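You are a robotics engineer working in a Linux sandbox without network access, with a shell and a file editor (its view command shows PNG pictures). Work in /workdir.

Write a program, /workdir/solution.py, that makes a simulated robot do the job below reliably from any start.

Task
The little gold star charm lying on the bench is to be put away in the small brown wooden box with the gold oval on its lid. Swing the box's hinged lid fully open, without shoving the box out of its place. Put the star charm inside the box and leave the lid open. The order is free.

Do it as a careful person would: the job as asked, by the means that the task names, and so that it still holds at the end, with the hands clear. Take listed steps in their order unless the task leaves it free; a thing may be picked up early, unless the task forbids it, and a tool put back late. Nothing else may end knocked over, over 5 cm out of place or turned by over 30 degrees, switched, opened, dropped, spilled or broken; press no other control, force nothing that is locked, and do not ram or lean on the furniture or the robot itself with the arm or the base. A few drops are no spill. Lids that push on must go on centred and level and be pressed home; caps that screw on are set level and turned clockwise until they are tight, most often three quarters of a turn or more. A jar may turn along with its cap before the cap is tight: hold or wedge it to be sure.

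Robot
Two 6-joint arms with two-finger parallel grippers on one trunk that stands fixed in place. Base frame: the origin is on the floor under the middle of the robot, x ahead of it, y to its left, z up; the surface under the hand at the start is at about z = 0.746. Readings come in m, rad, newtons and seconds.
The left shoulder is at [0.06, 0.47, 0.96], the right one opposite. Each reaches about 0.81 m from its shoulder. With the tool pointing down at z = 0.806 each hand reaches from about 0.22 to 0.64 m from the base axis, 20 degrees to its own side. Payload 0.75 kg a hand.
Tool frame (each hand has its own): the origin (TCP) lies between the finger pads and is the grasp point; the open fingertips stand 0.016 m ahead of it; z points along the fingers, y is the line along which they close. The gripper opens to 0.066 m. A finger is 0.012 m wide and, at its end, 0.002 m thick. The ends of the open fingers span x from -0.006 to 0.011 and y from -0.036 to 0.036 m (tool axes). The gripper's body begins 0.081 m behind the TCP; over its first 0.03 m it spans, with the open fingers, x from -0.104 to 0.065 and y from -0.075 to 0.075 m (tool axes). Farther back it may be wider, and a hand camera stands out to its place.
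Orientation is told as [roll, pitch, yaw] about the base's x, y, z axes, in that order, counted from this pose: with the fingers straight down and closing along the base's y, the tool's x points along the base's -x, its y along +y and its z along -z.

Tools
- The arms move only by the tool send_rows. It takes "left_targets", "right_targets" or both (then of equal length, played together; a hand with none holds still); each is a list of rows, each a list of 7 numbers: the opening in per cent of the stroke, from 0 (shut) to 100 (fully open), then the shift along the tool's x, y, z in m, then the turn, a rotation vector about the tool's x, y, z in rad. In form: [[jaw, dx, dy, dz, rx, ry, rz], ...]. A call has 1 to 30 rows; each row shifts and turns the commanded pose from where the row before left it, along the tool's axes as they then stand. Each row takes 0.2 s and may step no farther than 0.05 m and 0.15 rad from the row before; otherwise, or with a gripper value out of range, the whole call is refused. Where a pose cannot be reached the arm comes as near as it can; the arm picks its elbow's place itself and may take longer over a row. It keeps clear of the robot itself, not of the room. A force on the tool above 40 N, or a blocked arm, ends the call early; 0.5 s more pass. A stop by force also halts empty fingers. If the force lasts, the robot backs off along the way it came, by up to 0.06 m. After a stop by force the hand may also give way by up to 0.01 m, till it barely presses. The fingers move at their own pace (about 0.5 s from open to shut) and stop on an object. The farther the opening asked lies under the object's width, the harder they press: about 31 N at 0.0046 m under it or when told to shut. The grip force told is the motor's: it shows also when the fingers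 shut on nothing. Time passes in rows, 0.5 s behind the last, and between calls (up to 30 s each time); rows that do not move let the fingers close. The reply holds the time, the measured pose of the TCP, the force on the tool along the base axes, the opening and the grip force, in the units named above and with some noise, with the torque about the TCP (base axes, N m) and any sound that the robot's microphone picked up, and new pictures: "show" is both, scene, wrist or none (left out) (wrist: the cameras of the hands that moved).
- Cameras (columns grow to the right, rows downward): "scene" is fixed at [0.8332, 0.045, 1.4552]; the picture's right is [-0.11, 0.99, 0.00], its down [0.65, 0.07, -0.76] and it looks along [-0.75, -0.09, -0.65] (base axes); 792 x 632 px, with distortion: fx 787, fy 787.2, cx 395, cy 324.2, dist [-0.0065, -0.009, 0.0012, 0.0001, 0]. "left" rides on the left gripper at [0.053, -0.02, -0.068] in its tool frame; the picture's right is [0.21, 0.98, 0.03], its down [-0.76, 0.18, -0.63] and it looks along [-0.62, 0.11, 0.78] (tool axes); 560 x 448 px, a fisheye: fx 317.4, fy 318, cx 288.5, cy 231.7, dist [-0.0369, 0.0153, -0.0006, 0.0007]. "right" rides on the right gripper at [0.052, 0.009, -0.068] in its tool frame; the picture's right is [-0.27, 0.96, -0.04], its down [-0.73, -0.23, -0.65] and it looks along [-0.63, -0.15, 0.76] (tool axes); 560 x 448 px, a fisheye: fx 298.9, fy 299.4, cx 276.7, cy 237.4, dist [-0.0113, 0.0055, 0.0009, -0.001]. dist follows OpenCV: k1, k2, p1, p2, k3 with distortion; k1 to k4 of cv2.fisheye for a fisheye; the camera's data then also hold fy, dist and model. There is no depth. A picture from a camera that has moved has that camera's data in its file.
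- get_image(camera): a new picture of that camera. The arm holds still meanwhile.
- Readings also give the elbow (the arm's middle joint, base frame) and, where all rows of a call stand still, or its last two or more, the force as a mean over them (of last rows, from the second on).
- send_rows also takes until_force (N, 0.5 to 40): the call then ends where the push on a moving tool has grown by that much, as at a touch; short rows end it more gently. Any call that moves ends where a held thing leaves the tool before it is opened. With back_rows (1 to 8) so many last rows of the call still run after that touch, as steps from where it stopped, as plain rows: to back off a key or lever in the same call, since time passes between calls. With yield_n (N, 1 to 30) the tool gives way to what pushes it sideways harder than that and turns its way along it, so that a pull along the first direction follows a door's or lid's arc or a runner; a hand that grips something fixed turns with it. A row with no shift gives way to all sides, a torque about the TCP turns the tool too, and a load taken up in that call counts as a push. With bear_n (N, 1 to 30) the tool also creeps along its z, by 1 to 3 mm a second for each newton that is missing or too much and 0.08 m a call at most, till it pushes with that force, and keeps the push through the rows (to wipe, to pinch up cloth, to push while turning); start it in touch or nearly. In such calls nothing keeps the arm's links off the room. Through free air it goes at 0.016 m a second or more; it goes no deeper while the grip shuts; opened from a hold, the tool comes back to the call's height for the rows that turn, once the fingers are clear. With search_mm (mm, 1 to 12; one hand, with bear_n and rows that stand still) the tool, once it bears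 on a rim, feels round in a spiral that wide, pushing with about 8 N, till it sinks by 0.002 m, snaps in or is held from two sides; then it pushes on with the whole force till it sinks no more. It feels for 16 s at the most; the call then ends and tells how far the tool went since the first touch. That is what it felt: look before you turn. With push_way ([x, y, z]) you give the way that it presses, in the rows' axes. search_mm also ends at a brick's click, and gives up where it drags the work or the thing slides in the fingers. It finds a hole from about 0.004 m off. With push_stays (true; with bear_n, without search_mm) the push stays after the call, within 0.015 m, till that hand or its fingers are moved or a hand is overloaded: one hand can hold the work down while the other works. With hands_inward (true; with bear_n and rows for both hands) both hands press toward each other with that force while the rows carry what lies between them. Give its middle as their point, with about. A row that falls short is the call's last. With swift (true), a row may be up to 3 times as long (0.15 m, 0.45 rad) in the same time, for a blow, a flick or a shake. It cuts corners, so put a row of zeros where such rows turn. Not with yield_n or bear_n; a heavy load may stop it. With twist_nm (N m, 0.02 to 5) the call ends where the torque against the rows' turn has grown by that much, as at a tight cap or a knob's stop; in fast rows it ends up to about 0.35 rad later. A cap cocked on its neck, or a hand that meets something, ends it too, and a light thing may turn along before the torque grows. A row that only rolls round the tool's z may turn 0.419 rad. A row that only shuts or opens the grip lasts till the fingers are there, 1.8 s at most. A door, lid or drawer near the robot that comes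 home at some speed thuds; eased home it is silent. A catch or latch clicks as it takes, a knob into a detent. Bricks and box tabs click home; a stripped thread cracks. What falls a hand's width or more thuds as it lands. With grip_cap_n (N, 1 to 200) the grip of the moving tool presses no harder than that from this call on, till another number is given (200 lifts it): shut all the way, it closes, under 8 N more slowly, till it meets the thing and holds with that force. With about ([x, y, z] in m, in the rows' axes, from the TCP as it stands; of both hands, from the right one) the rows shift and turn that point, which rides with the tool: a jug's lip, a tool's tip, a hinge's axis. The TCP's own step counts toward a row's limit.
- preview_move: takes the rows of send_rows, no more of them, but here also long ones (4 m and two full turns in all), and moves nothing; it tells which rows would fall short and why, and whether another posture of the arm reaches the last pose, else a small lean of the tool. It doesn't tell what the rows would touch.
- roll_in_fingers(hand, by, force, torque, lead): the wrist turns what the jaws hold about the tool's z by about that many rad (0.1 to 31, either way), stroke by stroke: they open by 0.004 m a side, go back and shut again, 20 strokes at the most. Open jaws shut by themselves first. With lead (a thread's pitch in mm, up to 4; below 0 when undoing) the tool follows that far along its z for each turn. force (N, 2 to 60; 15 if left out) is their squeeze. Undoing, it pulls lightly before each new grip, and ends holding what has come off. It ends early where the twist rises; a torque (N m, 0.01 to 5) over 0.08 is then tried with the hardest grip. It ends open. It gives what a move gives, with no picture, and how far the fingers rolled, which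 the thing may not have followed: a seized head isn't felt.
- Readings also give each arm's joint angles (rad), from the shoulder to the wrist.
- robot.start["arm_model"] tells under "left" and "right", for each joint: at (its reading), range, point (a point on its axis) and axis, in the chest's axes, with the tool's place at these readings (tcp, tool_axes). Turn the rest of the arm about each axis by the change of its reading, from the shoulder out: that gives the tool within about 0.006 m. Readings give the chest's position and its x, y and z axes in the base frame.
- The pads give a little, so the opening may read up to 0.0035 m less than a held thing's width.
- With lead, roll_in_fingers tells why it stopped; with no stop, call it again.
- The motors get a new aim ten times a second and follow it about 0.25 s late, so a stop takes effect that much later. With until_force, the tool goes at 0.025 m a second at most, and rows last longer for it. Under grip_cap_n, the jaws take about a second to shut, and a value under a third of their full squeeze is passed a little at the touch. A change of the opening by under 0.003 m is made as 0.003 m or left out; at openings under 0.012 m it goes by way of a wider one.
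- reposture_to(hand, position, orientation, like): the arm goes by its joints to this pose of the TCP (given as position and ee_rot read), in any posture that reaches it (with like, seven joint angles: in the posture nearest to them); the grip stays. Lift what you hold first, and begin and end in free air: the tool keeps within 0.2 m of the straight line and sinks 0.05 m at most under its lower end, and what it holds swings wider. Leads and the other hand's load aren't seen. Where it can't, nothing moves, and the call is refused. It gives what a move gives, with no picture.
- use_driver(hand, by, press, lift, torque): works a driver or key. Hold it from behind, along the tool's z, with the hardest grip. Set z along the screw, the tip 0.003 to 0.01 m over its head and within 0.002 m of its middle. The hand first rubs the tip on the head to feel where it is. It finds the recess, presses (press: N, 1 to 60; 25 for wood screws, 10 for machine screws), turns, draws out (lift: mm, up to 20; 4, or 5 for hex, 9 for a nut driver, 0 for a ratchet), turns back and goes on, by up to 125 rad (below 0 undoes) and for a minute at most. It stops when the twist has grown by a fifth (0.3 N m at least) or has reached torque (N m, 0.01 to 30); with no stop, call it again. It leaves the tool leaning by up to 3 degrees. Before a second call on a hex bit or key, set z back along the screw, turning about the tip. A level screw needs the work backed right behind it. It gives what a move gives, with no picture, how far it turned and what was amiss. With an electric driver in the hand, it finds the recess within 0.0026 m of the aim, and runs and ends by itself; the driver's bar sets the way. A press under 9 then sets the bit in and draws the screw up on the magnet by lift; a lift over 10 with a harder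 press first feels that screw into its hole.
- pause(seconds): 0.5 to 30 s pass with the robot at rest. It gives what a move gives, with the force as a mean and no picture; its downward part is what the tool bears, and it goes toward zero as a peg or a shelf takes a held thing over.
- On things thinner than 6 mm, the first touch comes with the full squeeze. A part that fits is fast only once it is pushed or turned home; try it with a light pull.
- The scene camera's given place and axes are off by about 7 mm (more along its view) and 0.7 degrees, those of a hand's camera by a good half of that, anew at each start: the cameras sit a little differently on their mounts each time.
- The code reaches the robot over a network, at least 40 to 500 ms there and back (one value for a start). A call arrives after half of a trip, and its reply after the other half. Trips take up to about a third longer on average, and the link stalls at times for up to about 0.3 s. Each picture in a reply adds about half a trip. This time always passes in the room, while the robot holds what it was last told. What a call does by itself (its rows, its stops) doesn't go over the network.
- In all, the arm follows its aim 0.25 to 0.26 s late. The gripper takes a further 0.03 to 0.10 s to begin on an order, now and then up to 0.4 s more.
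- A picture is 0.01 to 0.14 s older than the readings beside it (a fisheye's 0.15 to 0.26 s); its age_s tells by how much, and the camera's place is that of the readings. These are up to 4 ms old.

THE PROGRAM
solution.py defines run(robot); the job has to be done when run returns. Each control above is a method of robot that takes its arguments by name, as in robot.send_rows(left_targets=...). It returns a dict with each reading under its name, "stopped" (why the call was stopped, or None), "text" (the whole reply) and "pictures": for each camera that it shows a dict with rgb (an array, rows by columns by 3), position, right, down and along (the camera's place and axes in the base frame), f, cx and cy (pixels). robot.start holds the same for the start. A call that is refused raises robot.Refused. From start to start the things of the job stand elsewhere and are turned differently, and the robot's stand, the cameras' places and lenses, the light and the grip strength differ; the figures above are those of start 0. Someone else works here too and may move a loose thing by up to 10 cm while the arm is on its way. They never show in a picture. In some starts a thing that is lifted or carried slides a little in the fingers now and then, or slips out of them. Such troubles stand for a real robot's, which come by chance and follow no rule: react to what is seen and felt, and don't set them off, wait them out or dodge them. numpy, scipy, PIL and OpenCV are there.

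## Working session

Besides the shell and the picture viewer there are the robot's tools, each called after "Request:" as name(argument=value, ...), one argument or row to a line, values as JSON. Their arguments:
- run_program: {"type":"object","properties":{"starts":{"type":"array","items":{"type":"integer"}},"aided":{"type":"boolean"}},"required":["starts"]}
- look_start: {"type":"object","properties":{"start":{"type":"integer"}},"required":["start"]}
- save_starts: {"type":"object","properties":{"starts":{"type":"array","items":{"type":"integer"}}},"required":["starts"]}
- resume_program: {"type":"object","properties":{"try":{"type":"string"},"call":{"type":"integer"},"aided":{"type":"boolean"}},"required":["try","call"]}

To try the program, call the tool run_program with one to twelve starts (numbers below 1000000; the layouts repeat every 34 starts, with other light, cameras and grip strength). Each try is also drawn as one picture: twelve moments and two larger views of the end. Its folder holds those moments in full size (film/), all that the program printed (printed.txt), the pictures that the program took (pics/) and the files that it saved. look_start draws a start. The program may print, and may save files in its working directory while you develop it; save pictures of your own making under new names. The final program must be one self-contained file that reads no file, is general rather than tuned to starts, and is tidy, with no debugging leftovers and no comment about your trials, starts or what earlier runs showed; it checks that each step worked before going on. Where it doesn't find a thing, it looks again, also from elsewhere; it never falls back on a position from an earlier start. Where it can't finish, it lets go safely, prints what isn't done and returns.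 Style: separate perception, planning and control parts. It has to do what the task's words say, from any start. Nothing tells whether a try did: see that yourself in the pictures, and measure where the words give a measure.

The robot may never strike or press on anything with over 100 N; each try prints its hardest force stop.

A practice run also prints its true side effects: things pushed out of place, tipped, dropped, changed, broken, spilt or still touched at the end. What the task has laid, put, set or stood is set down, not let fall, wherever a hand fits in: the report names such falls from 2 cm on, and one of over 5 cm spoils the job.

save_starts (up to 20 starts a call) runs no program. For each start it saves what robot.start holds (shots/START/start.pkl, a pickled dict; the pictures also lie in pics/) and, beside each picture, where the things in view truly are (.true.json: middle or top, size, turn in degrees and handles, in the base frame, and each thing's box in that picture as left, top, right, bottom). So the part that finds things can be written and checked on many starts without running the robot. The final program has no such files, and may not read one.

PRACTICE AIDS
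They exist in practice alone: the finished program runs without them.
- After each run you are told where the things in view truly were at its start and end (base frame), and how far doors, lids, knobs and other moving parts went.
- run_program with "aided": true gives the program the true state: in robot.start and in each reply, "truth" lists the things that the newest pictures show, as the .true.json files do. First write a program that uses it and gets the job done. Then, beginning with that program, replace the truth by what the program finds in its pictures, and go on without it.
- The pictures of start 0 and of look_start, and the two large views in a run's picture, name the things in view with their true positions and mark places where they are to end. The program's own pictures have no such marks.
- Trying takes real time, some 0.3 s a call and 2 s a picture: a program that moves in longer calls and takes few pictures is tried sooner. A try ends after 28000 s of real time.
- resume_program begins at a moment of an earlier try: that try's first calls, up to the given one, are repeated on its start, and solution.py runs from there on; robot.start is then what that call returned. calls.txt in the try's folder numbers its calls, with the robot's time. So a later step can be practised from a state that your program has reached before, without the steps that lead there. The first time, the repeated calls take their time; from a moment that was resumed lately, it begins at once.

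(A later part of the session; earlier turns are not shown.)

```bash
cd /workdir && cat src/00_head.py src/10_picture.py src/11_fingers.py src/13_star.py src/14_track.py
```

```text
"""Open the wooden box's lid and put the gold star charm inside.

Perception fits models of the box, the star and the fingers to the pictures.
Planning picks the hand and the tool poses that reach and keep clear.
Control moves the soft arms there by eye and checks each step.
"""
import copy
import itertools
from collections import deque
from contextlib import contextmanager, suppress
from dataclasses import dataclass, replace

import cv2
import numpy as np
from scipy.optimize import least_squares
from scipy.spatial.transform import Rotation

UP = np.array([0.0, 0.0, 1.0])
HANDS = ("left", "right")


def other_hand(hand):
    return HANDS[1 - HANDS.index(hand)]


# ================================================================== geometry

def unit(v):
    v = np.asarray(v, float)
    return v / (np.linalg.norm(v, axis=-1, keepdims=True) + 1e-12)


def turn(rotvec):
    return Rotation.from_rotvec(rotvec).as_matrix()


def rotvec_of(matrix):
    return Rotation.from_matrix(matrix).as_rotvec()


def heading(yaw):
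    return np.array([np.cos(yaw), np.sin(yaw), 0.0])


def level(v):
    return np.asarray(v) * [1.0, 1.0, 0.0]


@dataclass(frozen=True)
class Pose:
    """A frame: its origin and its axes (the columns)."""
    origin: np.ndarray
    axes: np.ndarray

    def to_world(self, points):
        return np.asarray(points) @ self.axes.T + self.origin

    def to_local(self, points):
        return (np.asarray(points) - self.origin) @ self.axes

    def inverse(self):
        return Pose(-self.origin @ self.axes, self.axes.T)

    def shifted(self, shift):
        return Pose(self.origin + shift, self.axes)

    def nudged(self, step):
        """Shifted by step[:3] and turned about its own origin by step[3:6]."""
        return Pose(self.origin + step[:3], turn(step[3:6]) @ self.axes)

    def turned_about(self, point, rotvec):
        spin = turn(rotvec)
        return Pose(point + spin @ (self.origin - point), spin @ self.axes)

    def step_to(self, other):
        return np.r_[other.origin - self.origin, rotvec_of(other.axes @ self.axes.T)]

    def __matmul__(self, other):
        return Pose(self.to_world(other.origin), self.axes @ other.axes)


@dataclass(frozen=True)
class Block:
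    """A cuboid, given by its lowest and highest corner in a frame."""
    pose: Pose
    low: np.ndarray
    high: np.ndarray

    def corners(self):
        return self.pose.to_world(list(itertools.product(*zip(self.low, self.high))))

    def distance(self, points):
        """How far the points lie outside; below zero inside."""
        local = self.pose.to_local(points)
        beyond = np.maximum(self.low - local, local - self.high)
        return np.linalg.norm(np.maximum(beyond, 0), axis=-1) + np.minimum(beyond.max(-1), 0)

    def entry(self, eye, points):
        """Where the lines from the eye (0) through the points (1) enter; inf if they miss."""
        start = self.pose.to_local(eye)
        way = self.pose.to_local(points) - start + 1e-12
        a, b = (self.low - start) / way, (self.high - start) / way
        near, far = np.minimum(a, b).max(-1), np.maximum(a, b).min(-1)
        return np.where((near < far) & (far > 0), near, np.inf)


# ================================================================ perception

BENCH_Z = 0.75  # rough height of the bench; the hand cameras measure the true one
BENCH_LOW, BENCH_HIGH = np.array([0.17, -0.45]), np.array([0.60, 0.45])  # the part searched


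class Picture:
    """A picture with its camera and its colour maps (relative to the bench's colour)."""

    def __init__(self, data):
        axes = Rotation.from_matrix(np.column_stack([data["right"], data["down"], data["along"]]))
        self.pose = Pose(np.array(data["position"], float), axes.as_matrix())
        self.focal = np.array([data["f"], data.get("fy", data["f"])])
        self.centre = np.array([data["cx"], data["cy"]])
        self.fisheye = data.get("model") == "fisheye"
        self.dist = np.array(data.get("dist", np.zeros(5)), float)
        self.size = np.array(data["rgb"].shape[1::-1])
        self.hidden = np.zeros(data["rgb"].shape[:2], np.float32)

        raw = cv2.GaussianBlur(np.asarray(data["rgb"], np.float32), (0, 0), 0.8)
        bench = self._bench_colour(raw)
        self.gleam = (raw[..., :2].min(2) > 238).astype(np.float32)
        self.glare = cv2.erode((raw.min(2) > 249).astype(np.float32), np.ones((7, 7), np.uint8))
        self.rgb = raw / bench
        self.light = self.rgb.mean(2)
        log = np.log(self.rgb + 0.06)
        self.yellow, self.red = log[..., 1] - log[..., 2], log[..., 0] - log[..., 1]
        blue_lack = np.minimum(3 * np.log(bench[2] / (raw[..., 2] + 1)), 0.3)  # stands in where red is overexposed
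        self.red = np.where(raw[..., 0] > 251, np.maximum(self.red, blue_lack), self.red)
        patch = np.ones((5, 5), np.uint8)
        even = cv2.morphologyEx(self.light, cv2.MORPH_GRADIENT, patch) < 0.14
        self.bare = cv2.erode((even & (np.hypot(self.yellow, self.red) < 0.1) & (self.light > 0.45)).astype(np.float32), patch)

    def _bench_colour(self, raw):
        grid = np.stack(np.meshgrid(np.arange(0.24, 0.52, 0.008), np.arange(-0.4, 0.4, 0.008), BENCH_Z), -1)
        pixels = self.project(grid.reshape(-1, 3))
        pixels = pixels[self.inside(pixels)].astype(int)
        colours = raw[pixels[:, 1], pixels[:, 0]] if len(pixels) > 30 else raw[::8, ::8].reshape(-1, 3)
        darkest = colours.min(1)
        return np.median(colours[darkest >= 0.75 * np.percentile(darkest, 92)], axis=0) + 1e-3

    def seen_from(self, pose):
        """The same picture, with the camera taken to stand at this pose."""
        other = copy.copy(self)
        other.pose = pose
        return other

    def without(self, *blocks):
        """The same picture, with these blocks and their fringes counted as hidden."""
        other = copy.copy(self)
        other.hidden = self.hidden.copy()
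        for block in blocks:
            outline = self.outline_of(block).astype(np.int32)
            cv2.polylines(cv2.fillConvexPoly(other.hidden, outline, 1), [outline], True, 1, 12)
        return other

    def outline_of(self, block):
        corners = block.corners()
        return cv2.convexHull(self.project((corners[:, None] + corners[None]).reshape(-1, 3) / 2).astype(np.float32))

    def _distort(self, x, y):
        if self.fisheye:
            r2 = x * x + y * y
            gain = 1 + r2 * np.polyval(self.dist[3::-1], r2)
            return np.stack([x * gain, y * gain], -1)
        k1, k2, p1, p2, k3 = self.dist
        r2 = np.minimum(x * x + y * y, 1.0)
        gain = 1 + r2 * (k1 + r2 * (k2 + r2 * k3))
        return np.stack([x * gain + 2 * p1 * x * y + p2 * (r2 + 2 * x * x),
                         y * gain + 2 * p2 * x * y + p1 * (r2 + 2 * y * y)], -1)

    def project(self, points):
        x, y, z = np.moveaxis(self.pose.to_local(points), -1, 0)
        if self.fisheye:
            r = np.hypot(x, y) + 1e-12
            scale = np.arctan2(r, z) / r
        else:
            scale = 1 / np.maximum(z, 1e-3)
        return self._distort(x * scale, y * scale) * self.focal + self.centre

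    def ray(self, pixel):
        wanted = (np.asarray(pixel, float) - self.centre) / self.focal
        xy = wanted.copy()
        for _ in range(8):
            xy += wanted - self._distort(*xy)
        r = np.linalg.norm(xy) + 1e-12
        way = np.r_[xy * np.sin(r) / r, np.cos(r)] if self.fisheye else np.r_[xy, 1.0]
        return self.pose.axes @ unit(way)

    def on_level(self, pixel, z):
        """The point at height z that shows at this pixel."""
        ray = self.ray(pixel)
        return self.pose.origin + ray * (z - self.pose.origin[2]) / min(ray[2], -1e-3)

    def pixels_per_metre(self, point):
        return self.focal[0] / np.linalg.norm(point - self.pose.origin)

    def inside(self, pixels):
        ok = ((pixels >= 3) & (pixels <= self.size - 4)).all(-1)
        if self.fisheye:
            ok &= np.linalg.norm(pixels - self.centre, axis=-1) < 0.52 * self.size[0]
        return ok

    def shows(self, pixels):
        return self.inside(pixels) & (sample(self.hidden, pixels) < 0.5)


def sample(image, pixels):
    """Interpolated values of an image at an array of pixels."""
    grid = np.asarray(pixels, np.float32).reshape(-1, pixels.shape[-2], 2)
    values = cv2.remap(image, grid, None, cv2.INTER_LINEAR, borderMode=cv2.BORDER_REPLICATE)
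    return values.reshape(pixels.shape[:-1] + image.shape[2:])


def unproven(pictures, points):
    """The share of the points that no picture shows to lie in free air, with bare bench behind them."""
    pixels = [picture.project(points) for picture in pictures]
    return 1 - np.max([sample(p.bare, at) * p.shows(at) for p, at in zip(pictures, pixels)], axis=0).mean()


@dataclass
class Edges:
    """Points on a model's edges, each with the edge's direction, its outer side and its kind."""
    points: np.ndarray
    along: np.ndarray
    outward: np.ndarray
    kinds: np.ndarray

    def __getitem__(self, keep):
        return Edges(self.points[keep], self.along[keep], self.outward[keep], self.kinds[keep])

    @staticmethod
    def of(points, along, outward, kind):
        return Edges(points, np.broadcast_to(along, points.shape), np.broadcast_to(outward, points.shape),
                     np.full(len(points), kind))

    @staticmethod
    def join(parts):
        return Edges(*(np.concatenate([getattr(p, name) for p in parts])
                       for name in ("points", "along", "outward", "kinds")))

    def in_picture(self, picture):
        """Their pixels and the outward normals there."""
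        pixels = picture.project(self.points)
        along = unit(picture.project(self.points + 1e-4 * self.along) - pixels)
        normals = along[:, ::-1] * [1, -1]
        outward = picture.project(self.points + 1e-4 * self.outward) - pixels
        return pixels, normals * np.sign((normals * outward).sum(1, keepdims=True))


def seek_edges(picture, edges, strength_of, reach):
    """Search across each edge point for the picture's edge.

    Gives the pixels found, the normals, the distances and the strengths (1 and more is a clear edge).
    """
    pixels, normals = edges.in_picture(picture)
    steps = np.linspace(-reach, reach, 41)

    def across(image, offset):
        return sample(image, pixels[:, None] + normals[:, None] * (steps + offset)[None, :, None])

    strength = strength_of(across, edges.kinds)
    best = (strength * np.exp(-0.5 * (steps / reach) ** 2)).argmax(1)
    peak = strength[np.arange(len(best)), best] * (np.abs(steps[best]) < reach)
    return pixels + normals * steps[best][:, None], normals, steps[best], peak


def robust_fit(misses_of, weights, state, spread, scale):
    """The state that makes the misses (pixels) small, held near zero by its expected spread."""
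    for _ in range(4):
        misses = misses_of(state)
        slopes = np.column_stack([(misses_of(state + 1e-3 * step) - misses) / 1e-3 for step in np.diag(spread)])
        w = weights / (1 + (misses / scale) ** 2) ** 2 / scale ** 2 / 4
        state = state - spread * np.linalg.solve(slopes.T @ (slopes * w[:, None]) + np.eye(len(state)),
                                                 slopes.T @ (w * misses) + state / spread)
    return state


# ---- the fingers, in the tool frame; y counts from the pad outward

FINGERTIP = np.array([0.0022, 0.0, 0.016])
FINGER_END = np.array([[0.0072, 0.0021, 0.016], [0.0072, 0.0001, 0.016],
                       [-0.0027, 0.0001, 0.016], [-0.0027, 0.0021, 0.016]])
FINGER_FLARE = np.array([[0.197, 0.437, -1], [0.197, 0.1, -1], [-0.356, 0.1, -1], [-0.356, 0.437, -1]])


def finger_section(width, side, back):
    """The four corners of a finger's cross-section so far behind its end."""
    return (FINGER_END + back * FINGER_FLARE + [0, width / 2, 0]) * [1, side, 1]


def finger_edges(width):
    parts = []
    for side in (-1, 1):
        end, rear = finger_section(width, side, 0), finger_section(width, side, 0.03)
        for a, b, count, outward in ((rear[0], end[0], 16, [1.0, 0, 0]), (end[1], end[2], 8, [0, -side, 0.0]),
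                                     (end[2], rear[2], 16, [0, -side, 0.0])):
            parts.append(Edges.of(a + np.linspace(0.1, 0.9, count)[:, None] * (b - a), unit(b - a), outward, "finger"))
    return Edges.join(parts)


def fit_camera_mount(picture, width):
    """Where a hand camera truly sits, from how it sees the fingers; the picture is in the tool frame.

    Gives the camera's pose and the share of the fingers' outline that agrees with it.
    """
    edges, given = finger_edges(width), picture.pose

    def contrast(shift):
        pixels, normals = edges.in_picture(picture.seen_from(given.shifted(shift)))
        outer, inner = (sample(picture.light, pixels + k * normals) for k in (4, -4))
        return np.mean((outer - inner) / (outer + inner + 0.1))

    def strength_of(across, _):
        return (across(picture.light, 1) - across(picture.light, -1)) / 0.08

    shift = max(itertools.product(np.arange(-0.012, 0.0121, 0.002), repeat=3), key=contrast)
    state, spread = np.r_[shift, 0, 0, 0], np.array([0.004] * 3 + [0.004] * 3)
    for reach in (8, 5, 3, 2):
        found, normals, _, strength = seek_edges(picture.seen_from(given.nudged(state)), edges, strength_of, reach)

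        def misses_of(step):
            return ((picture.seen_from(given.nudged(step)).project(edges.points) - found) * normals).sum(1)

        weights = np.clip(strength, 0, 1)
        state = robust_fit(misses_of, weights, state, spread, 0.45 * reach)
    return given.nudged(state), float(np.mean(weights * (np.abs(misses_of(state)) < 1.0)))


def finger_mask(picture, width):
    """Where the fingers hide the view; the picture is in the tool frame."""
    mask = np.zeros(picture.hidden.shape, np.uint8)
    for side, back in itertools.product((-1, 1), np.arange(0, 0.075, 0.005)):
        corners = np.vstack([finger_section(width, side, back), finger_section(width, side, back + 0.005)])
        cv2.fillConvexPoly(mask, cv2.convexHull(picture.project(corners).astype(np.int32)), 1)
    return cv2.dilate(mask, cv2.getStructuringElement(cv2.MORPH_ELLIPSE, (9, 9))).astype(np.float32)


# ---- the star

STAR_RADII = np.array([0.0142, 0.007])  # to its points and to its notches
STAR_HEIGHT = 0.006
POINT_TO_POINT = 2 * np.pi / 5
SURELY_STAR, LIKELY_STAR = 1.01, 0.85


@dataclass(frozen=True)
class Star:
    middle: np.ndarray
    yaw: float  # of one of its points
    score: float = 0.0  # the silhouette's match, plus how much worse it matches when turned

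    @property
    def pose(self):
        return upright(self.middle, self.yaw)

    def turned_like(self, other):
        """The same star, told by the point nearest to the other's."""
        return replace(self, yaw=self.yaw + POINT_TO_POINT * np.round((other.yaw - self.yaw) / POINT_TO_POINT))


def star_outline(yaw=0.0):
    return np.array([STAR_RADII[k % 2] * heading(yaw + k * POINT_TO_POINT / 2) for k in range(10)])


def plane_grid(low, high, z, cell):
    return np.stack(np.meshgrid(*(np.arange(a, b + cell / 2, cell) for a, b in zip(low, high)), z), -1)[:, :, 0]


def gold_map(picture, grid, cell):
    """How golden the picture is on a grid. A white patch of the star's size counts: its face may mirror a lamp."""
    pixels = picture.project(grid)
    gold = np.clip(sample(picture.yellow - 0.3 * np.abs(picture.red), pixels) / 0.3, -0.2, 1)
    _, patches, stats, _ = cv2.connectedComponentsWithStats((sample(picture.gleam, pixels) > 0.5).astype(np.uint8))
    area = stats[patches, cv2.CC_STAT_AREA] * cell ** 2
    gold[(patches > 0) & (area > 1e-4) & (area < 4e-4)] = 1
    return gold * picture.shows(pixels)


def star_silhouette(view, yaw, size, cell, half):
    """The star as it shows on the level through its middle, when seen along the view."""
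    shape = np.zeros((3 * (2 * half + 1),) * 2, np.uint8)
    for height in np.linspace(-0.4, 0.4, 7) * STAR_HEIGHT:
        outline = (size * star_outline(yaw) + height * view / view[2])[:, :2] / cell
        cv2.fillPoly(shape, [np.round(16 * (3 * (outline + half) + 1)).astype(np.int32)], 255, shift=4)
    return cv2.resize(shape.astype(np.float32) / 255, None, fx=1 / 3, fy=1 / 3, interpolation=cv2.INTER_AREA)


def fit_star(picture, near):
    """Match the star's silhouette around this point."""
    cell, half, slack = 0.0007, 24, 10
    grid = plane_grid(near[:2] - cell * (half + slack), near[:2] + cell * (half + slack), near[2], cell)
    gold = gold_map(picture, grid, cell) + 1e-3 * np.eye(len(grid), dtype=np.float32)  # never quite even
    view, blur = near - picture.pose.origin, 1.0 / (cell * picture.pixels_per_metre(near))
    window = cv2.getStructuringElement(cv2.MORPH_ELLIPSE, (2 * half + 1,) * 2)

    def match(yaw, size):
        shape = cv2.GaussianBlur(star_silhouette(view, yaw, size, cell, half), (0, 0), blur)
        _, score, _, (column, row) = cv2.minMaxLoc(cv2.matchTemplate(gold, shape, cv2.TM_CCOEFF_NORMED, mask=window))
        return Star(grid[row + half, column + half], yaw, score)

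    rough = sorted((match(yaw, 1.0) for yaw in np.arange(8) * POINT_TO_POINT / 8), key=lambda star: star.score)
    fits = [match(rough[-1].yaw + step, size) for step in np.linspace(-0.08, 0.08, 5) for size in (0.9, 1.0, 1.1)]
    best = max(fits, key=lambda star: star.score)
    return replace(best, score=best.score + rough[-1].score - rough[0].score)


def find_star(picture, z, enough, low=BENCH_LOW, high=BENCH_HIGH):
    """The star whose middle is at about this height, in this part of the bench; None if none scores enough."""
    cell = 0.002
    grid = plane_grid(low, high, z, cell)
    gold = gold_map(picture, grid, cell)
    spots = cv2.GaussianBlur(gold, (0, 0), 0.005 / cell) - cv2.GaussianBlur(gold, (0, 0), 0.014 / cell)
    peaks = (spots > 0.08) & (spots == cv2.dilate(spots, np.ones((9, 9), np.uint8)))
    stars = [fit_star(picture, near) for near in grid[peaks][np.argsort(-spots[peaks])[:12]]]
    return max((star for star in stars if star.score > enough), key=lambda star: star.score, default=None)


def refind_star(picture, star):
    """Look for the star where it last was, else all around there."""
    for reach, enough in ((0.015, SURELY_STAR), (0.15, SURELY_STAR), (0.015, LIKELY_STAR)):
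        seen = find_star(picture, star.middle[2], enough, star.middle[:2] - reach, star.middle[:2] + reach)
        if seen:
            return seen.turned_like(star)
    return None


def star_in_box(picture, box):
    """Whether the star shows inside the open box: as a patch of gold clear of the rim, or by its shape."""
    picture = picture.without(box.blocks()["lid"], box.blocks()["tab"]).seen_from(box.pose.inverse() @ picture.pose)
    outer, cell = BODY[1][:2], 0.001
    grid = plane_grid(-outer, outer, BODY[1][2], cell)
    pixels = picture.project(grid)
    gold = cell ** 2 * ((sample(picture.yellow - 0.6 * picture.red, pixels) > 0.23) & picture.shows(pixels))
    from_outside = (outer - np.abs(grid[..., :2])).min(-1)
    if gold[from_outside > WALL].sum() > max(4e-5, 10 * gold[from_outside < 0.7 * WALL].sum()):
        return True
    inner = outer - WALL - STAR_RADII[1]
    return find_star(picture, FLOOR + STAR_HEIGHT / 2, SURELY_STAR, -inner, inner) is not None


# ---- keeping track

ZERO_SPREAD = [0.025, 0.015, 0.015, 0.07, 0.04, 0.04]  # how far each joint may stand from its reading


class BoxTracker:
    """A Kalman filter over the box's place and the joints' true zeros, fed by the hand cameras."""

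    def __init__(self, models):
        self.models, self.box, self.calibrated = models, None, set()
        self.covariance = np.diag(np.r_[ZERO_SPREAD, ZERO_SPREAD, 0, 0, 0.01, 0] ** 2)

    def restart(self, seen):
        """Begin from a sighting from afar."""
        place = level(seen.pose.origin) + (self.box or seen).pose.origin * UP
        self.box = replace(seen, pose=upright(place, seen.yaw))
        self.covariance += np.diag(np.r_[np.zeros(12), 0.012, 0.012, 0, 0.015] ** 2)

    def update(self, hand, joints, seen):
        model, first = self.models[hand], 6 * HANDS.index(hand)
        middle = Pose(seen.pose.to_local(seen.lid.to_world(LID[1] * [0.5, 0, 1])), np.eye(3))
        in_hand = model.pose_at(joints).inverse() @ seen.pose @ middle
        place, drift = self.box.pose, [0.002, 0.002, 0.0005, 0.015]
        allowed = 1.0 if hand in self.calibrated else 4.0
        if (np.linalg.norm(level(seen.pose.origin - place.origin)) > 0.012 * allowed
                or seen.front @ self.box.front < np.cos(0.08 * allowed)):
            place, drift = upright(level(seen.pose.origin) + place.origin * UP, seen.yaw), [0.1, 0.1, 0.0005, 0.5]
        self.covariance += np.diag(np.r_[np.full(12, 0.0015), drift] ** 2)
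        whitening = np.linalg.inv(np.linalg.cholesky(self.covariance))

        def place_after(step):
            return place.nudged(np.r_[step[12:15], 0, 0, step[15]])

        def misses(step):
            by_hand, by_box = model.pose_at(joints + step[first:first + 6]) @ in_hand, place_after(step) @ middle
            return np.r_[whitening @ step, (by_hand.origin - by_box.origin) / 0.0004,
                         rotvec_of(by_hand.axes @ by_box.axes.T) / 0.01]

        fit = least_squares(misses, np.zeros(16), method="lm")
        self.covariance = np.linalg.inv(fit.jac.T @ fit.jac)
        model.zeros = model.zeros + fit.x[first:first + 6]
        self.box = replace(seen, pose=place_after(fit.x))
        self.calibrated.add(hand)
```

```bash
cd /workdir && cat src/12_box.py; cat dev/wrap.py dev/k.sh dev/v.py dev/mk.sh dev/build.sh dev/sub.py
```

```text
# ---- the box. Its frame stands on the bench under its middle, with x toward the tab.
#      The lid's frame lies in the hinge.

BODY = np.array([-0.0425, -0.06, 0.0]), np.array([0.0425, 0.06, 0.062])
HINGE = np.array([-0.0425, 0.0, 0.064])
LID = np.array([0.0, -0.0602, -0.002]), np.array([0.0853, 0.0602, 0.0083])
TAB = np.array([0.085, -0.007, 0.0]), np.array([0.095, 0.007, 0.004])
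WALL, FLOOR = 0.005, 0.03
FIGURE = np.array([-0.013, -0.015, FLOOR]), np.array([0.013, 0.015, 0.057])  # stands in the box's middle
OVAL = np.array([0.0225, 0.036])
DOT = np.array([0.0062, 0.0066])
ROUNDING = {"body": 0.0006, "lid": 0.0033, "tab": 0.001}
FULLY_OPEN = np.radians(100)


@dataclass(frozen=True)
class Box:
    pose: Pose
    angle: float  # of the lid
    score: float = 0.0  # share of the model's edges that the picture bore out

    @property
    def front(self):
        return self.pose.axes[:, 0]

    @property
    def side(self):
        return self.pose.axes[:, 1]

    @property
    def lid(self):
        return self.pose @ Pose(HINGE, turn([0, -self.angle, 0]))

    @property
    def tab(self):
        return self.lid.to_world((TAB[0] + TAB[1]) / 2)

    @property
    def yaw(self):
        return np.arctan2(self.front[1], self.front[0])

    def blocks(self):
        lid = self.lid
        return {"body": Block(self.pose, *BODY), "lid": Block(lid, *LID), "tab": Block(lid, *TAB)}

    def nudged(self, step):
        return Box(self.pose.nudged(step), self.angle + step[6])


def outline_edges(block, eye, rounding, spacing, kind):
    """Points on the outline of a cuboid with rounded edges."""
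    low, high = block.low + rounding, block.high - rounding
    local_eye = block.pose.to_local(eye)
    facing = np.array([local_eye < low, local_eye > high])
    parts = []
    for k, a, b in itertools.product(range(3), (0, 1), (0, 1)):
        i, j = (k + 1) % 3, (k + 2) % 3
        if facing[a, i] == facing[b, j]:
            continue
        count = max(1, int((high[k] - low[k]) / spacing))
        points = np.empty((count, 3))
        points[:, i], points[:, j] = (low, high)[a][i], (low, high)[b][j]
        points[:, k] = low[k] + (high[k] - low[k]) * (np.arange(count) + 0.5) / count
        outward = unit(np.cross(np.eye(3)[k], points[0] - local_eye))
        outward *= np.sign(outward @ (points[0] - (low + high) / 2))
        parts.append(Edges.of(block.pose.to_world(points + rounding * outward), block.pose.axes[:, k],
                              block.pose.axes @ outward, kind))
    return Edges.join(parts)


def inlay_edges(lid, radii, count, kind):
    """Points on a gold ellipse in the middle of the lid's top."""
    t = np.arange(count) * 2 * np.pi / count
    outward = np.column_stack([radii[0] * np.cos(t), radii[1] * np.sin(t), 0 * t])
    along = np.column_stack([-radii[0] * np.sin(t), radii[1] * np.cos(t), 0 * t])
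    middle = [(LID[0][0] + LID[1][0]) / 2, 0, LID[1][2]]
    return Edges.of(lid.to_world(outward + middle), unit(along) @ lid.axes.T, unit(outward) @ lid.axes.T, kind)


def box_edges(picture, box):
    """The edges of the box that this picture should show."""
    eye, blocks, lid = picture.pose.origin, box.blocks(), box.lid
    parts = []
    for name, block in blocks.items():
        edges = outline_edges(block, eye, ROUNDING[name], 0.002 if name == "tab" else 0.004, name)
        beside = edges.points + 0.002 * edges.outward
        keep = np.ones(len(beside), bool)
        for other in blocks.keys() - {name}:
            keep &= blocks[other].entry(eye, beside) > (1.02 if name == "tab" else 1e3)
        parts.append(edges[keep])
    if unit(lid.to_local(eye) - LID[1] * [0.5, 0, 1])[2] > 0.25:
        parts += [inlay_edges(lid, OVAL, 48, "oval"), inlay_edges(lid, DOT, 12, "dot")]
    edges = Edges.join(parts)
    return edges[picture.shows(picture.project(edges.points))]


def box_edge_strength(picture, box):
    """How to tell the box's edges: wood against the rest, gold lines on wood, the tab's rim."""
    green = np.ascontiguousarray(picture.rgb[..., 1:].mean(2))
    line = max(2.0, 0.0015 * picture.pixels_per_metre(box.lid.origin))

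    def strength_of(across, kinds):
        contrast = np.linalg.norm(across(picture.rgb, 1) - across(picture.rgb, -1), axis=-1)
        sharp = np.sqrt(contrast / 0.05)
        wood = np.clip((across(picture.red, -2.5) - across(picture.red, 2.5)) / 0.08, 0, 1)
        oval = (across(green, 0) - np.maximum(across(green, -line), across(green, line))) / 0.03
        dot = (across(green, -1) - across(green, 1)) / 0.04
        kinds = kinds[:, None]
        return np.select([kinds == "oval", kinds == "dot", kinds == "tab"], [oval, dot, sharp], wood * sharp)

    return strength_of


def fit_box(picture, guess, spread):
    """Pull a guess of the box onto the picture's edges."""
    state = np.zeros(7)
    strength_of = box_edge_strength(picture, guess)
    close_up = picture.pixels_per_metre(guess.tab) > 2800
    for reach in (26, 18) * int(close_up) + (12, 8, 5, 3, 2.5):
        box = guess.nudged(state)
        edges = box_edges(picture, box)
        if len(edges.points) < 25:
            return replace(guess, score=0.0)
        found, normals, _, strength = seek_edges(picture, edges, strength_of, reach)
        on_body = (edges.kinds == "body")[:, None]
        local = np.where(on_body, box.pose.to_local(edges.points), box.lid.to_local(edges.points))

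        def misses_of(step):
            moved = guess.nudged(step)
            points = np.where(on_body, moved.pose.to_world(local), moved.lid.to_world(local))
            return ((picture.project(points) - found) * normals).sum(1)

        weights = np.clip(strength, 0, 1)
        state = robust_fit(misses_of, weights, state, spread, 0.45 * reach)
    expected = len(weights) + 10 - 0.7 * sample(picture.glare, picture.project(edges.points)).sum()
    score = (weights * np.exp(-0.5 * (misses_of(state) / 1.2) ** 2)).sum() / expected
    box = guess.nudged(state)
    return replace(box, score=float(score + min(0.0, box.angle + 0.03)))


def wood_map(picture, shrink):
    """A small map: +1 on wood, -1 on other things, about 0 where the robot or glare may hide the box."""
    wood = np.clip((picture.red - 0.11) / 0.05, -1, 1)
    wood[picture.glare > 0.5] = -0.1
    wood[((picture.light < 0.33) & (wood < 0.5)) | (picture.hidden > 0.5)] = 0
    return cv2.resize(wood, None, fx=1 / shrink, fy=1 / shrink, interpolation=cv2.INTER_AREA)


def slide_onto_wood(picture, wood, shrink, box, slack):
    """Move a guess across the view, by up to slack (m), to where its silhouette covers most wood."""
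    middle = box.pose.to_world([0, 0, 0.05])
    room = int(min(slack * picture.pixels_per_metre(middle), 150) / shrink) + 1
    shape = np.zeros((wood.shape[0] + 2 * room, wood.shape[1] + 2 * room), np.uint8)
    for name in ("body", "lid"):
        outline = picture.outline_of(box.blocks()[name]) / shrink + room - 0.4
        cv2.fillConvexPoly(shape, (16 * outline).astype(np.int32), 1, shift=4)
    x, y, w, h = cv2.boundingRect(shape)
    if w == 0:
        return -np.inf, box
    window = np.pad(wood, 2 * room)[y:y + h + 2 * room, x:x + w + 2 * room]
    cover = cv2.matchTemplate(window, shape[y:y + h, x:x + w].astype(np.float32), cv2.TM_CCORR)
    _, best, _, place = cv2.minMaxLoc(cover)
    pixel = picture.project(middle) + (np.array(place) - room) * shrink
    moved = picture.pose.origin + picture.ray(pixel) * np.linalg.norm(middle - picture.pose.origin)
    if abs(moved[2] - middle[2]) > 0.01 and picture.ray(pixel)[2] < -0.6:
        moved = picture.on_level(pixel, middle[2])
    return best, replace(box, pose=box.pose.shifted(moved - middle))


def best_box(picture, guesses, slack, spread, tries):
    """The best fit from the first guess and from those whose silhouettes suit the picture most."""
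    shrink = 4 if picture.fisheye else 2
    wood = wood_map(picture, shrink)
    slid = sorted((slide_onto_wood(picture, wood, shrink, g, slack) for g in guesses), key=lambda s: -s[0])
    fits = [fit_box(picture, box, spread) for box in guesses[:1] + [box for _, box in slid[:tries]]]
    return max(fits, key=lambda box: box.score, default=None)


def brass_evidence(picture, box):
    """How clearly the tab and the crank's knob stand out where this guess has them; below zero if they are missing."""
    blocks = box.blocks()
    evidence = 0.0
    for frame, middle in ((box.lid, [0.0915, 0, 0.003]), (box.pose, [0.066, 0.019, 0.03])):
        points = frame.to_world(np.array(middle) + np.outer([-0.016, 0.016, -0.003, 0, 0.003], [0, 1, 0]))
        pixels = picture.project(points)
        covered = min(blocks[name].entry(picture.pose.origin, points[3]) for name in ("body", "lid")) < 1
        if picture.shows(pixels).all() and not covered:
            gold = sample(picture.yellow - picture.red, pixels)
            evidence += np.clip(gold[2:].max() - gold[:2].min() - 0.13, -0.1, 0.2)
    return evidence


def right_way_round(picture, box, spread, trust=0.0):
    """A shut box has the same outline from both sides: choose the side that has the tab."""
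    if box.angle > 0.35:
        return box
    turned = fit_box(picture, Box(box.pose @ upright(np.zeros(3), np.pi), 0.0), spread)
    return turned if turned.score + brass_evidence(picture, turned) > box.score + brass_evidence(picture, box) + trust else box


def slit_depth(picture, box):
    """How much darker than its banks (0 to 1) the seam is between the lid and the box's front."""
    seam = np.stack(np.meshgrid(BODY[1][0], np.linspace(-0.052, 0.052, 27), np.linspace(0.054, 0.076, 45)), -1)[:, 0]
    pixels = picture.project(box.pose.to_world(seam))
    light = cv2.blur(sample(picture.rgb, pixels)[..., 0], (5, 1)) + 0.02
    banks = np.minimum(np.maximum.accumulate(light, 1), np.maximum.accumulate(light[:, ::-1], 1)[:, ::-1])
    depths = 1 - (light / banks).min(1)[picture.shows(pixels).all(1)]
    return float(np.median(depths)) if len(depths) else 0.0


def box_spread(tilt, lid=0.25):
    """How far off a guess may be, given the doubt (rad) about the camera's tilt and the lid's angle."""
    return np.array([0.03, 0.03, 0.015, tilt, tilt, 0.2, lid])


def upright(origin, yaw):
    return Pose(np.asarray(origin, float), turn(yaw * UP))


def on_bench(point):
    return bool((point[:2] > BENCH_LOW).all() and (point[:2] < BENCH_HIGH).all())


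def find_box(picture, spread, yaws, angles):
    """Search the whole picture for the box, near one of these yaws and with its lid near one of these angles."""
    mask = cv2.morphologyEx((picture.red > 0.12).astype(np.uint8), cv2.MORPH_OPEN, np.ones((5, 5), np.uint8))
    _, _, stats, middles = cv2.connectedComponentsWithStats(mask)
    guesses = []
    for area, pixel in zip(stats[1:, cv2.CC_STAT_AREA], middles[1:]):
        middle = picture.on_level(pixel, BENCH_Z + 0.04)
        if on_bench(middle) and area > 0.003 * picture.pixels_per_metre(middle) ** 2:
            guesses += [Box(upright(middle - 0.04 * UP, yaw), angle) for yaw in yaws for angle in angles]
    return best_box(picture, guesses, 0.04, spread, 16)


def discover_box(picture):
    """Find the box with nothing known of it."""
    spread = box_spread(0.07 if picture.fisheye else 0.01)
    for angles in ((0.03, 0.25), (0.6, 1.1, FULLY_OPEN)):
        box = find_box(picture, spread, np.radians(np.arange(0, 360, 12)), angles)
        if box and box.score > 0.4:
            return right_way_round(picture, box, spread)
    return None


def refind_box(picture, box, spread):
    """Look for the box where it last was, else in the whole picture."""
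    guesses = [box.nudged(np.array([0, 0, rise, 0, 0, yaw, 0])) for yaw in (0, -0.08, 0.08) for rise in (0, -0.012, 0.012)]
    seen = best_box(picture, guesses, 0.05, spread, 4)
    enough = 0.52 - 0.4 * picture.glare.mean()
    if seen.score < enough:
        seen = find_box(picture, spread, box.yaw + np.linspace(-1.2, 1.2, 13), [box.angle])
    return seen if seen and seen.score >= enough else None




# ------------------------------------------------ development wrapper
import pickle,traceback,sys,time
LOG=[];OUT=open('out.txt','w');ARMS={}
np.set_printoptions(suppress=True,linewidth=220,precision=1)
def say(*a): print(*a,file=OUT,flush=True)
def things(r): return {x['name']:x for x in (r.get('truth') or [])}
def tstr(r):
    T=things(r);ex=''
    if 'music box lid' in T: ex+=f" lid {T['music box lid']['now']}"
    if 'music box' in T: ex+=f" box {T['music box']['centre']} {T['music box']['yaw']} t{T['music box']['tilt']}"
    if 'star charm' in T: ex+=f" star {T['star charm']['centre']} t{T['star charm']['tilt']}"
    return ex
def caller():
    n=[];f=sys._getframe(2)
    while f and f.f_code.co_name not in('run','main','real_run'):
        if f.f_code.co_name not in ('_play','_send','follow','dsend','dfollow'): n.append(f.f_code.co_name)
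        f=f.f_back
    return '<'.join(n[:3])
class Spy:
    def __init__(s,r): s.r=r;s.start=r.start;s.Refused=r.Refused
    def __getattr__(s,n):
        def f(**kw):
            r=getattr(s.r,n)(**kw);LOG.append(dict(call=n,kw=kw,r=r,tag=caller()))
            odd=[k for k in r if ' ' in k and 'joints allow' not in k and not k.startswith('stop') and not k.startswith(('left_','right_','chest'))]
            if r.get('stopped') or odd or 'heard' in r: say('   !!',len(LOG),str(r.get('stopped'))[:60],[(k,r[k]) for k in odd],r.get('heard'))
            return r
        return f
_s,_f,_l=Arm._send,Arm.follow,Arm.look
def dsend(s,aims,**kw):
    ok=_s(s,aims,**kw);e=LOG[-1];e.update(h=s.hand,aim=s.aim,q=s.joints,pose=(s.pose.origin,s.pose.axes));r=e['r']
    g=s.__dict__.pop('goal',None)
    say(len(LOG),s.hand[0],e['tag'],'at',s.pose.origin*1e3,'' if g is None else f'miss {(s.model.forward(s.joints).origin-s.model.forward(g).origin)*1e3}','w',round(s.width*1e3,1),'F',np.array(r[s.hand+'_force']).round(0),tstr(r))
    return ok
def dfollow(s,route,free=True): s.goal=route[-1];return _f(s,route,free)
def dlook(s,*a,**k):
    p=_l(s,*a,**k);LOG[-1].update(h=s.hand,cam=(p.pose.origin,p.pose.axes),mount=(s.camera.origin,s.camera.axes),width=s.width,hidden=p.hidden.astype(bool),pose=(s.pose.origin,s.pose.axes));return p
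Arm._send,Arm.follow,Arm.look=dsend,dfollow,dlook
_u=BoxTracker.update
def dupd(s,hand,joints,b):
    box=s.box;_u(s,hand,joints,b)
    say('   sight',len(LOG),hand,round(b.score,2),(b.pose.origin-box.pose.origin)*1e3,np.degrees(rotvec_of(b.pose.axes@box.pose.axes.T)),'lid',np.degrees(b.angle).round(1),'box',s.box.pose.origin*1e3,np.degrees(s.box.yaw).round(1),tstr(LOG[-1]['r']))
    LOG[-1]['box']=(b.pose.origin,b.pose.axes,b.angle)
BoxTracker.update=dupd
def spy_on(owner,name,show):
    f=owner[name] if isinstance(owner,dict) else getattr(owner,name)
    def g(*a,**k):
        t=time.process_time();v=f(*a,**k);t=time.process_time()-t
        say('   k',name,len(LOG),show(v,*a),f'cpu{t:.0f}' if t>1.5 else '');return v
    owner.__setitem__(name,g) if isinstance(owner,dict) else setattr(owner,name,g)
spy_on(Job,'tab_height',lambda v,j,a:f"{v*1e3:.1f} w {a.width*1e3:.1f} tq {a.torque@j.box.front:.1f} Fz {a.load[2]:.0f} {tstr(LOG[-1]['r'])}")
spy_on(globals(),'plan_stroke',lambda v,*a:v)
spy_on(globals(),'plan_unlatch',lambda v,*a:v and v[0])
spy_on(globals(),'plan_grip',lambda v,*a:v)
spy_on(globals(),'plan_relay',lambda v,*a:v)
spy_on(globals(),'star_in_box',lambda v,*a:v)
spy_on(globals(),'slit_depth',lambda v,p,b:f"{v:.2f} facing {unit(p.pose.origin-b.tab)@b.front:.2f} a {np.degrees(b.angle):.1f} {tstr(LOG[-1]['r'])}")
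spy_on(globals(),'refind_star',lambda v,p,s:v and f"{v.middle*1e3} d {(v.middle-s.middle)[:2]*1e3} {np.degrees(v.yaw-s.yaw):.0f} {v.score:.2f}")
spy_on(Job,'locate_star',lambda v,j:j.star and f"{j.star.middle*1e3} {j.star.score:.2f}")
spy_on(Job,'pick_star',lambda v,j:f"w {j.arms[j.grip.hand].width*1e3:.1f}")
_si=Setback.__init__
def dsi(s,*a): _si(s,*a);say('   !! Setback',len(LOG),*a)
Setback.__init__=dsi
real_run=run
def run(robot):
    t=time.process_time()
    try: real_run(Spy(robot))
    except Exception: say(traceback.format_exc());print('EXC')
    finally:
        say('cpu',round(time.process_time()-t,1));pickle.dump(dict(start=robot.start,log=LOG),open('log.pkl','wb'))
for d in "$@"; do echo == $d; cat $d/out.txt | sed "${STAR:-s/ star.*//}" | grep -e ' k ' -e '!!' -e "${PAT:-sight}" -e Error -e ^cpu| sed -E 's/np.float64//g; s/([0-9]\.[0-9]{3})[0-9]+/\1/g; s/ +/ /g; s/\. / /g; s/\[ /[/g; s/\.?\s?\]/]/g; s/, /,/g; s/camera_side/cs/; s/hand=//; s/([ ,[])0\./\1./g' | cut -c1-150; done
# usage: v.py run:call ...
from util import *
ims=[]
for a in sys.argv[1:]:
    d,i=a.split(':');D=pickle.load(open(glob.glob('runs/'+d.replace('_','_start'))[0]+'/log.pkl','rb'))
    for k in i.split(','):
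        for p in D['log'][int(k)-1]['r']['pictures'].values(): ims.append(np.ascontiguousarray(p['rgb'][...,::-1]))
n=min(4,len(ims));cv2.imwrite('view/a.png',montage(ims,n,min(560,1400//n)))
cd /workdir; bash dev/build.sh; cat dev/lib.py $1 dev/wrap.py > solution.py; python -m py_compile solution.py
#!/bin/bash
cd /workdir; cat src/[0-9]*.py > dev/lib.py
def sub(f,a,b):
    f='/workdir/src/'+f if '/' not in f else f
    s=open(f).read();assert a in s,(f,a);open(f,'w').write(s.replace(a,b))
def cut(f,a,b,new):
    f='/workdir/src/'+f if '/' not in f else f
    s=open(f).read();i=s.index(a);j=s.index(b,i) if b else len(s);open(f,'w').write(s[:i]+new+s[j:])
```

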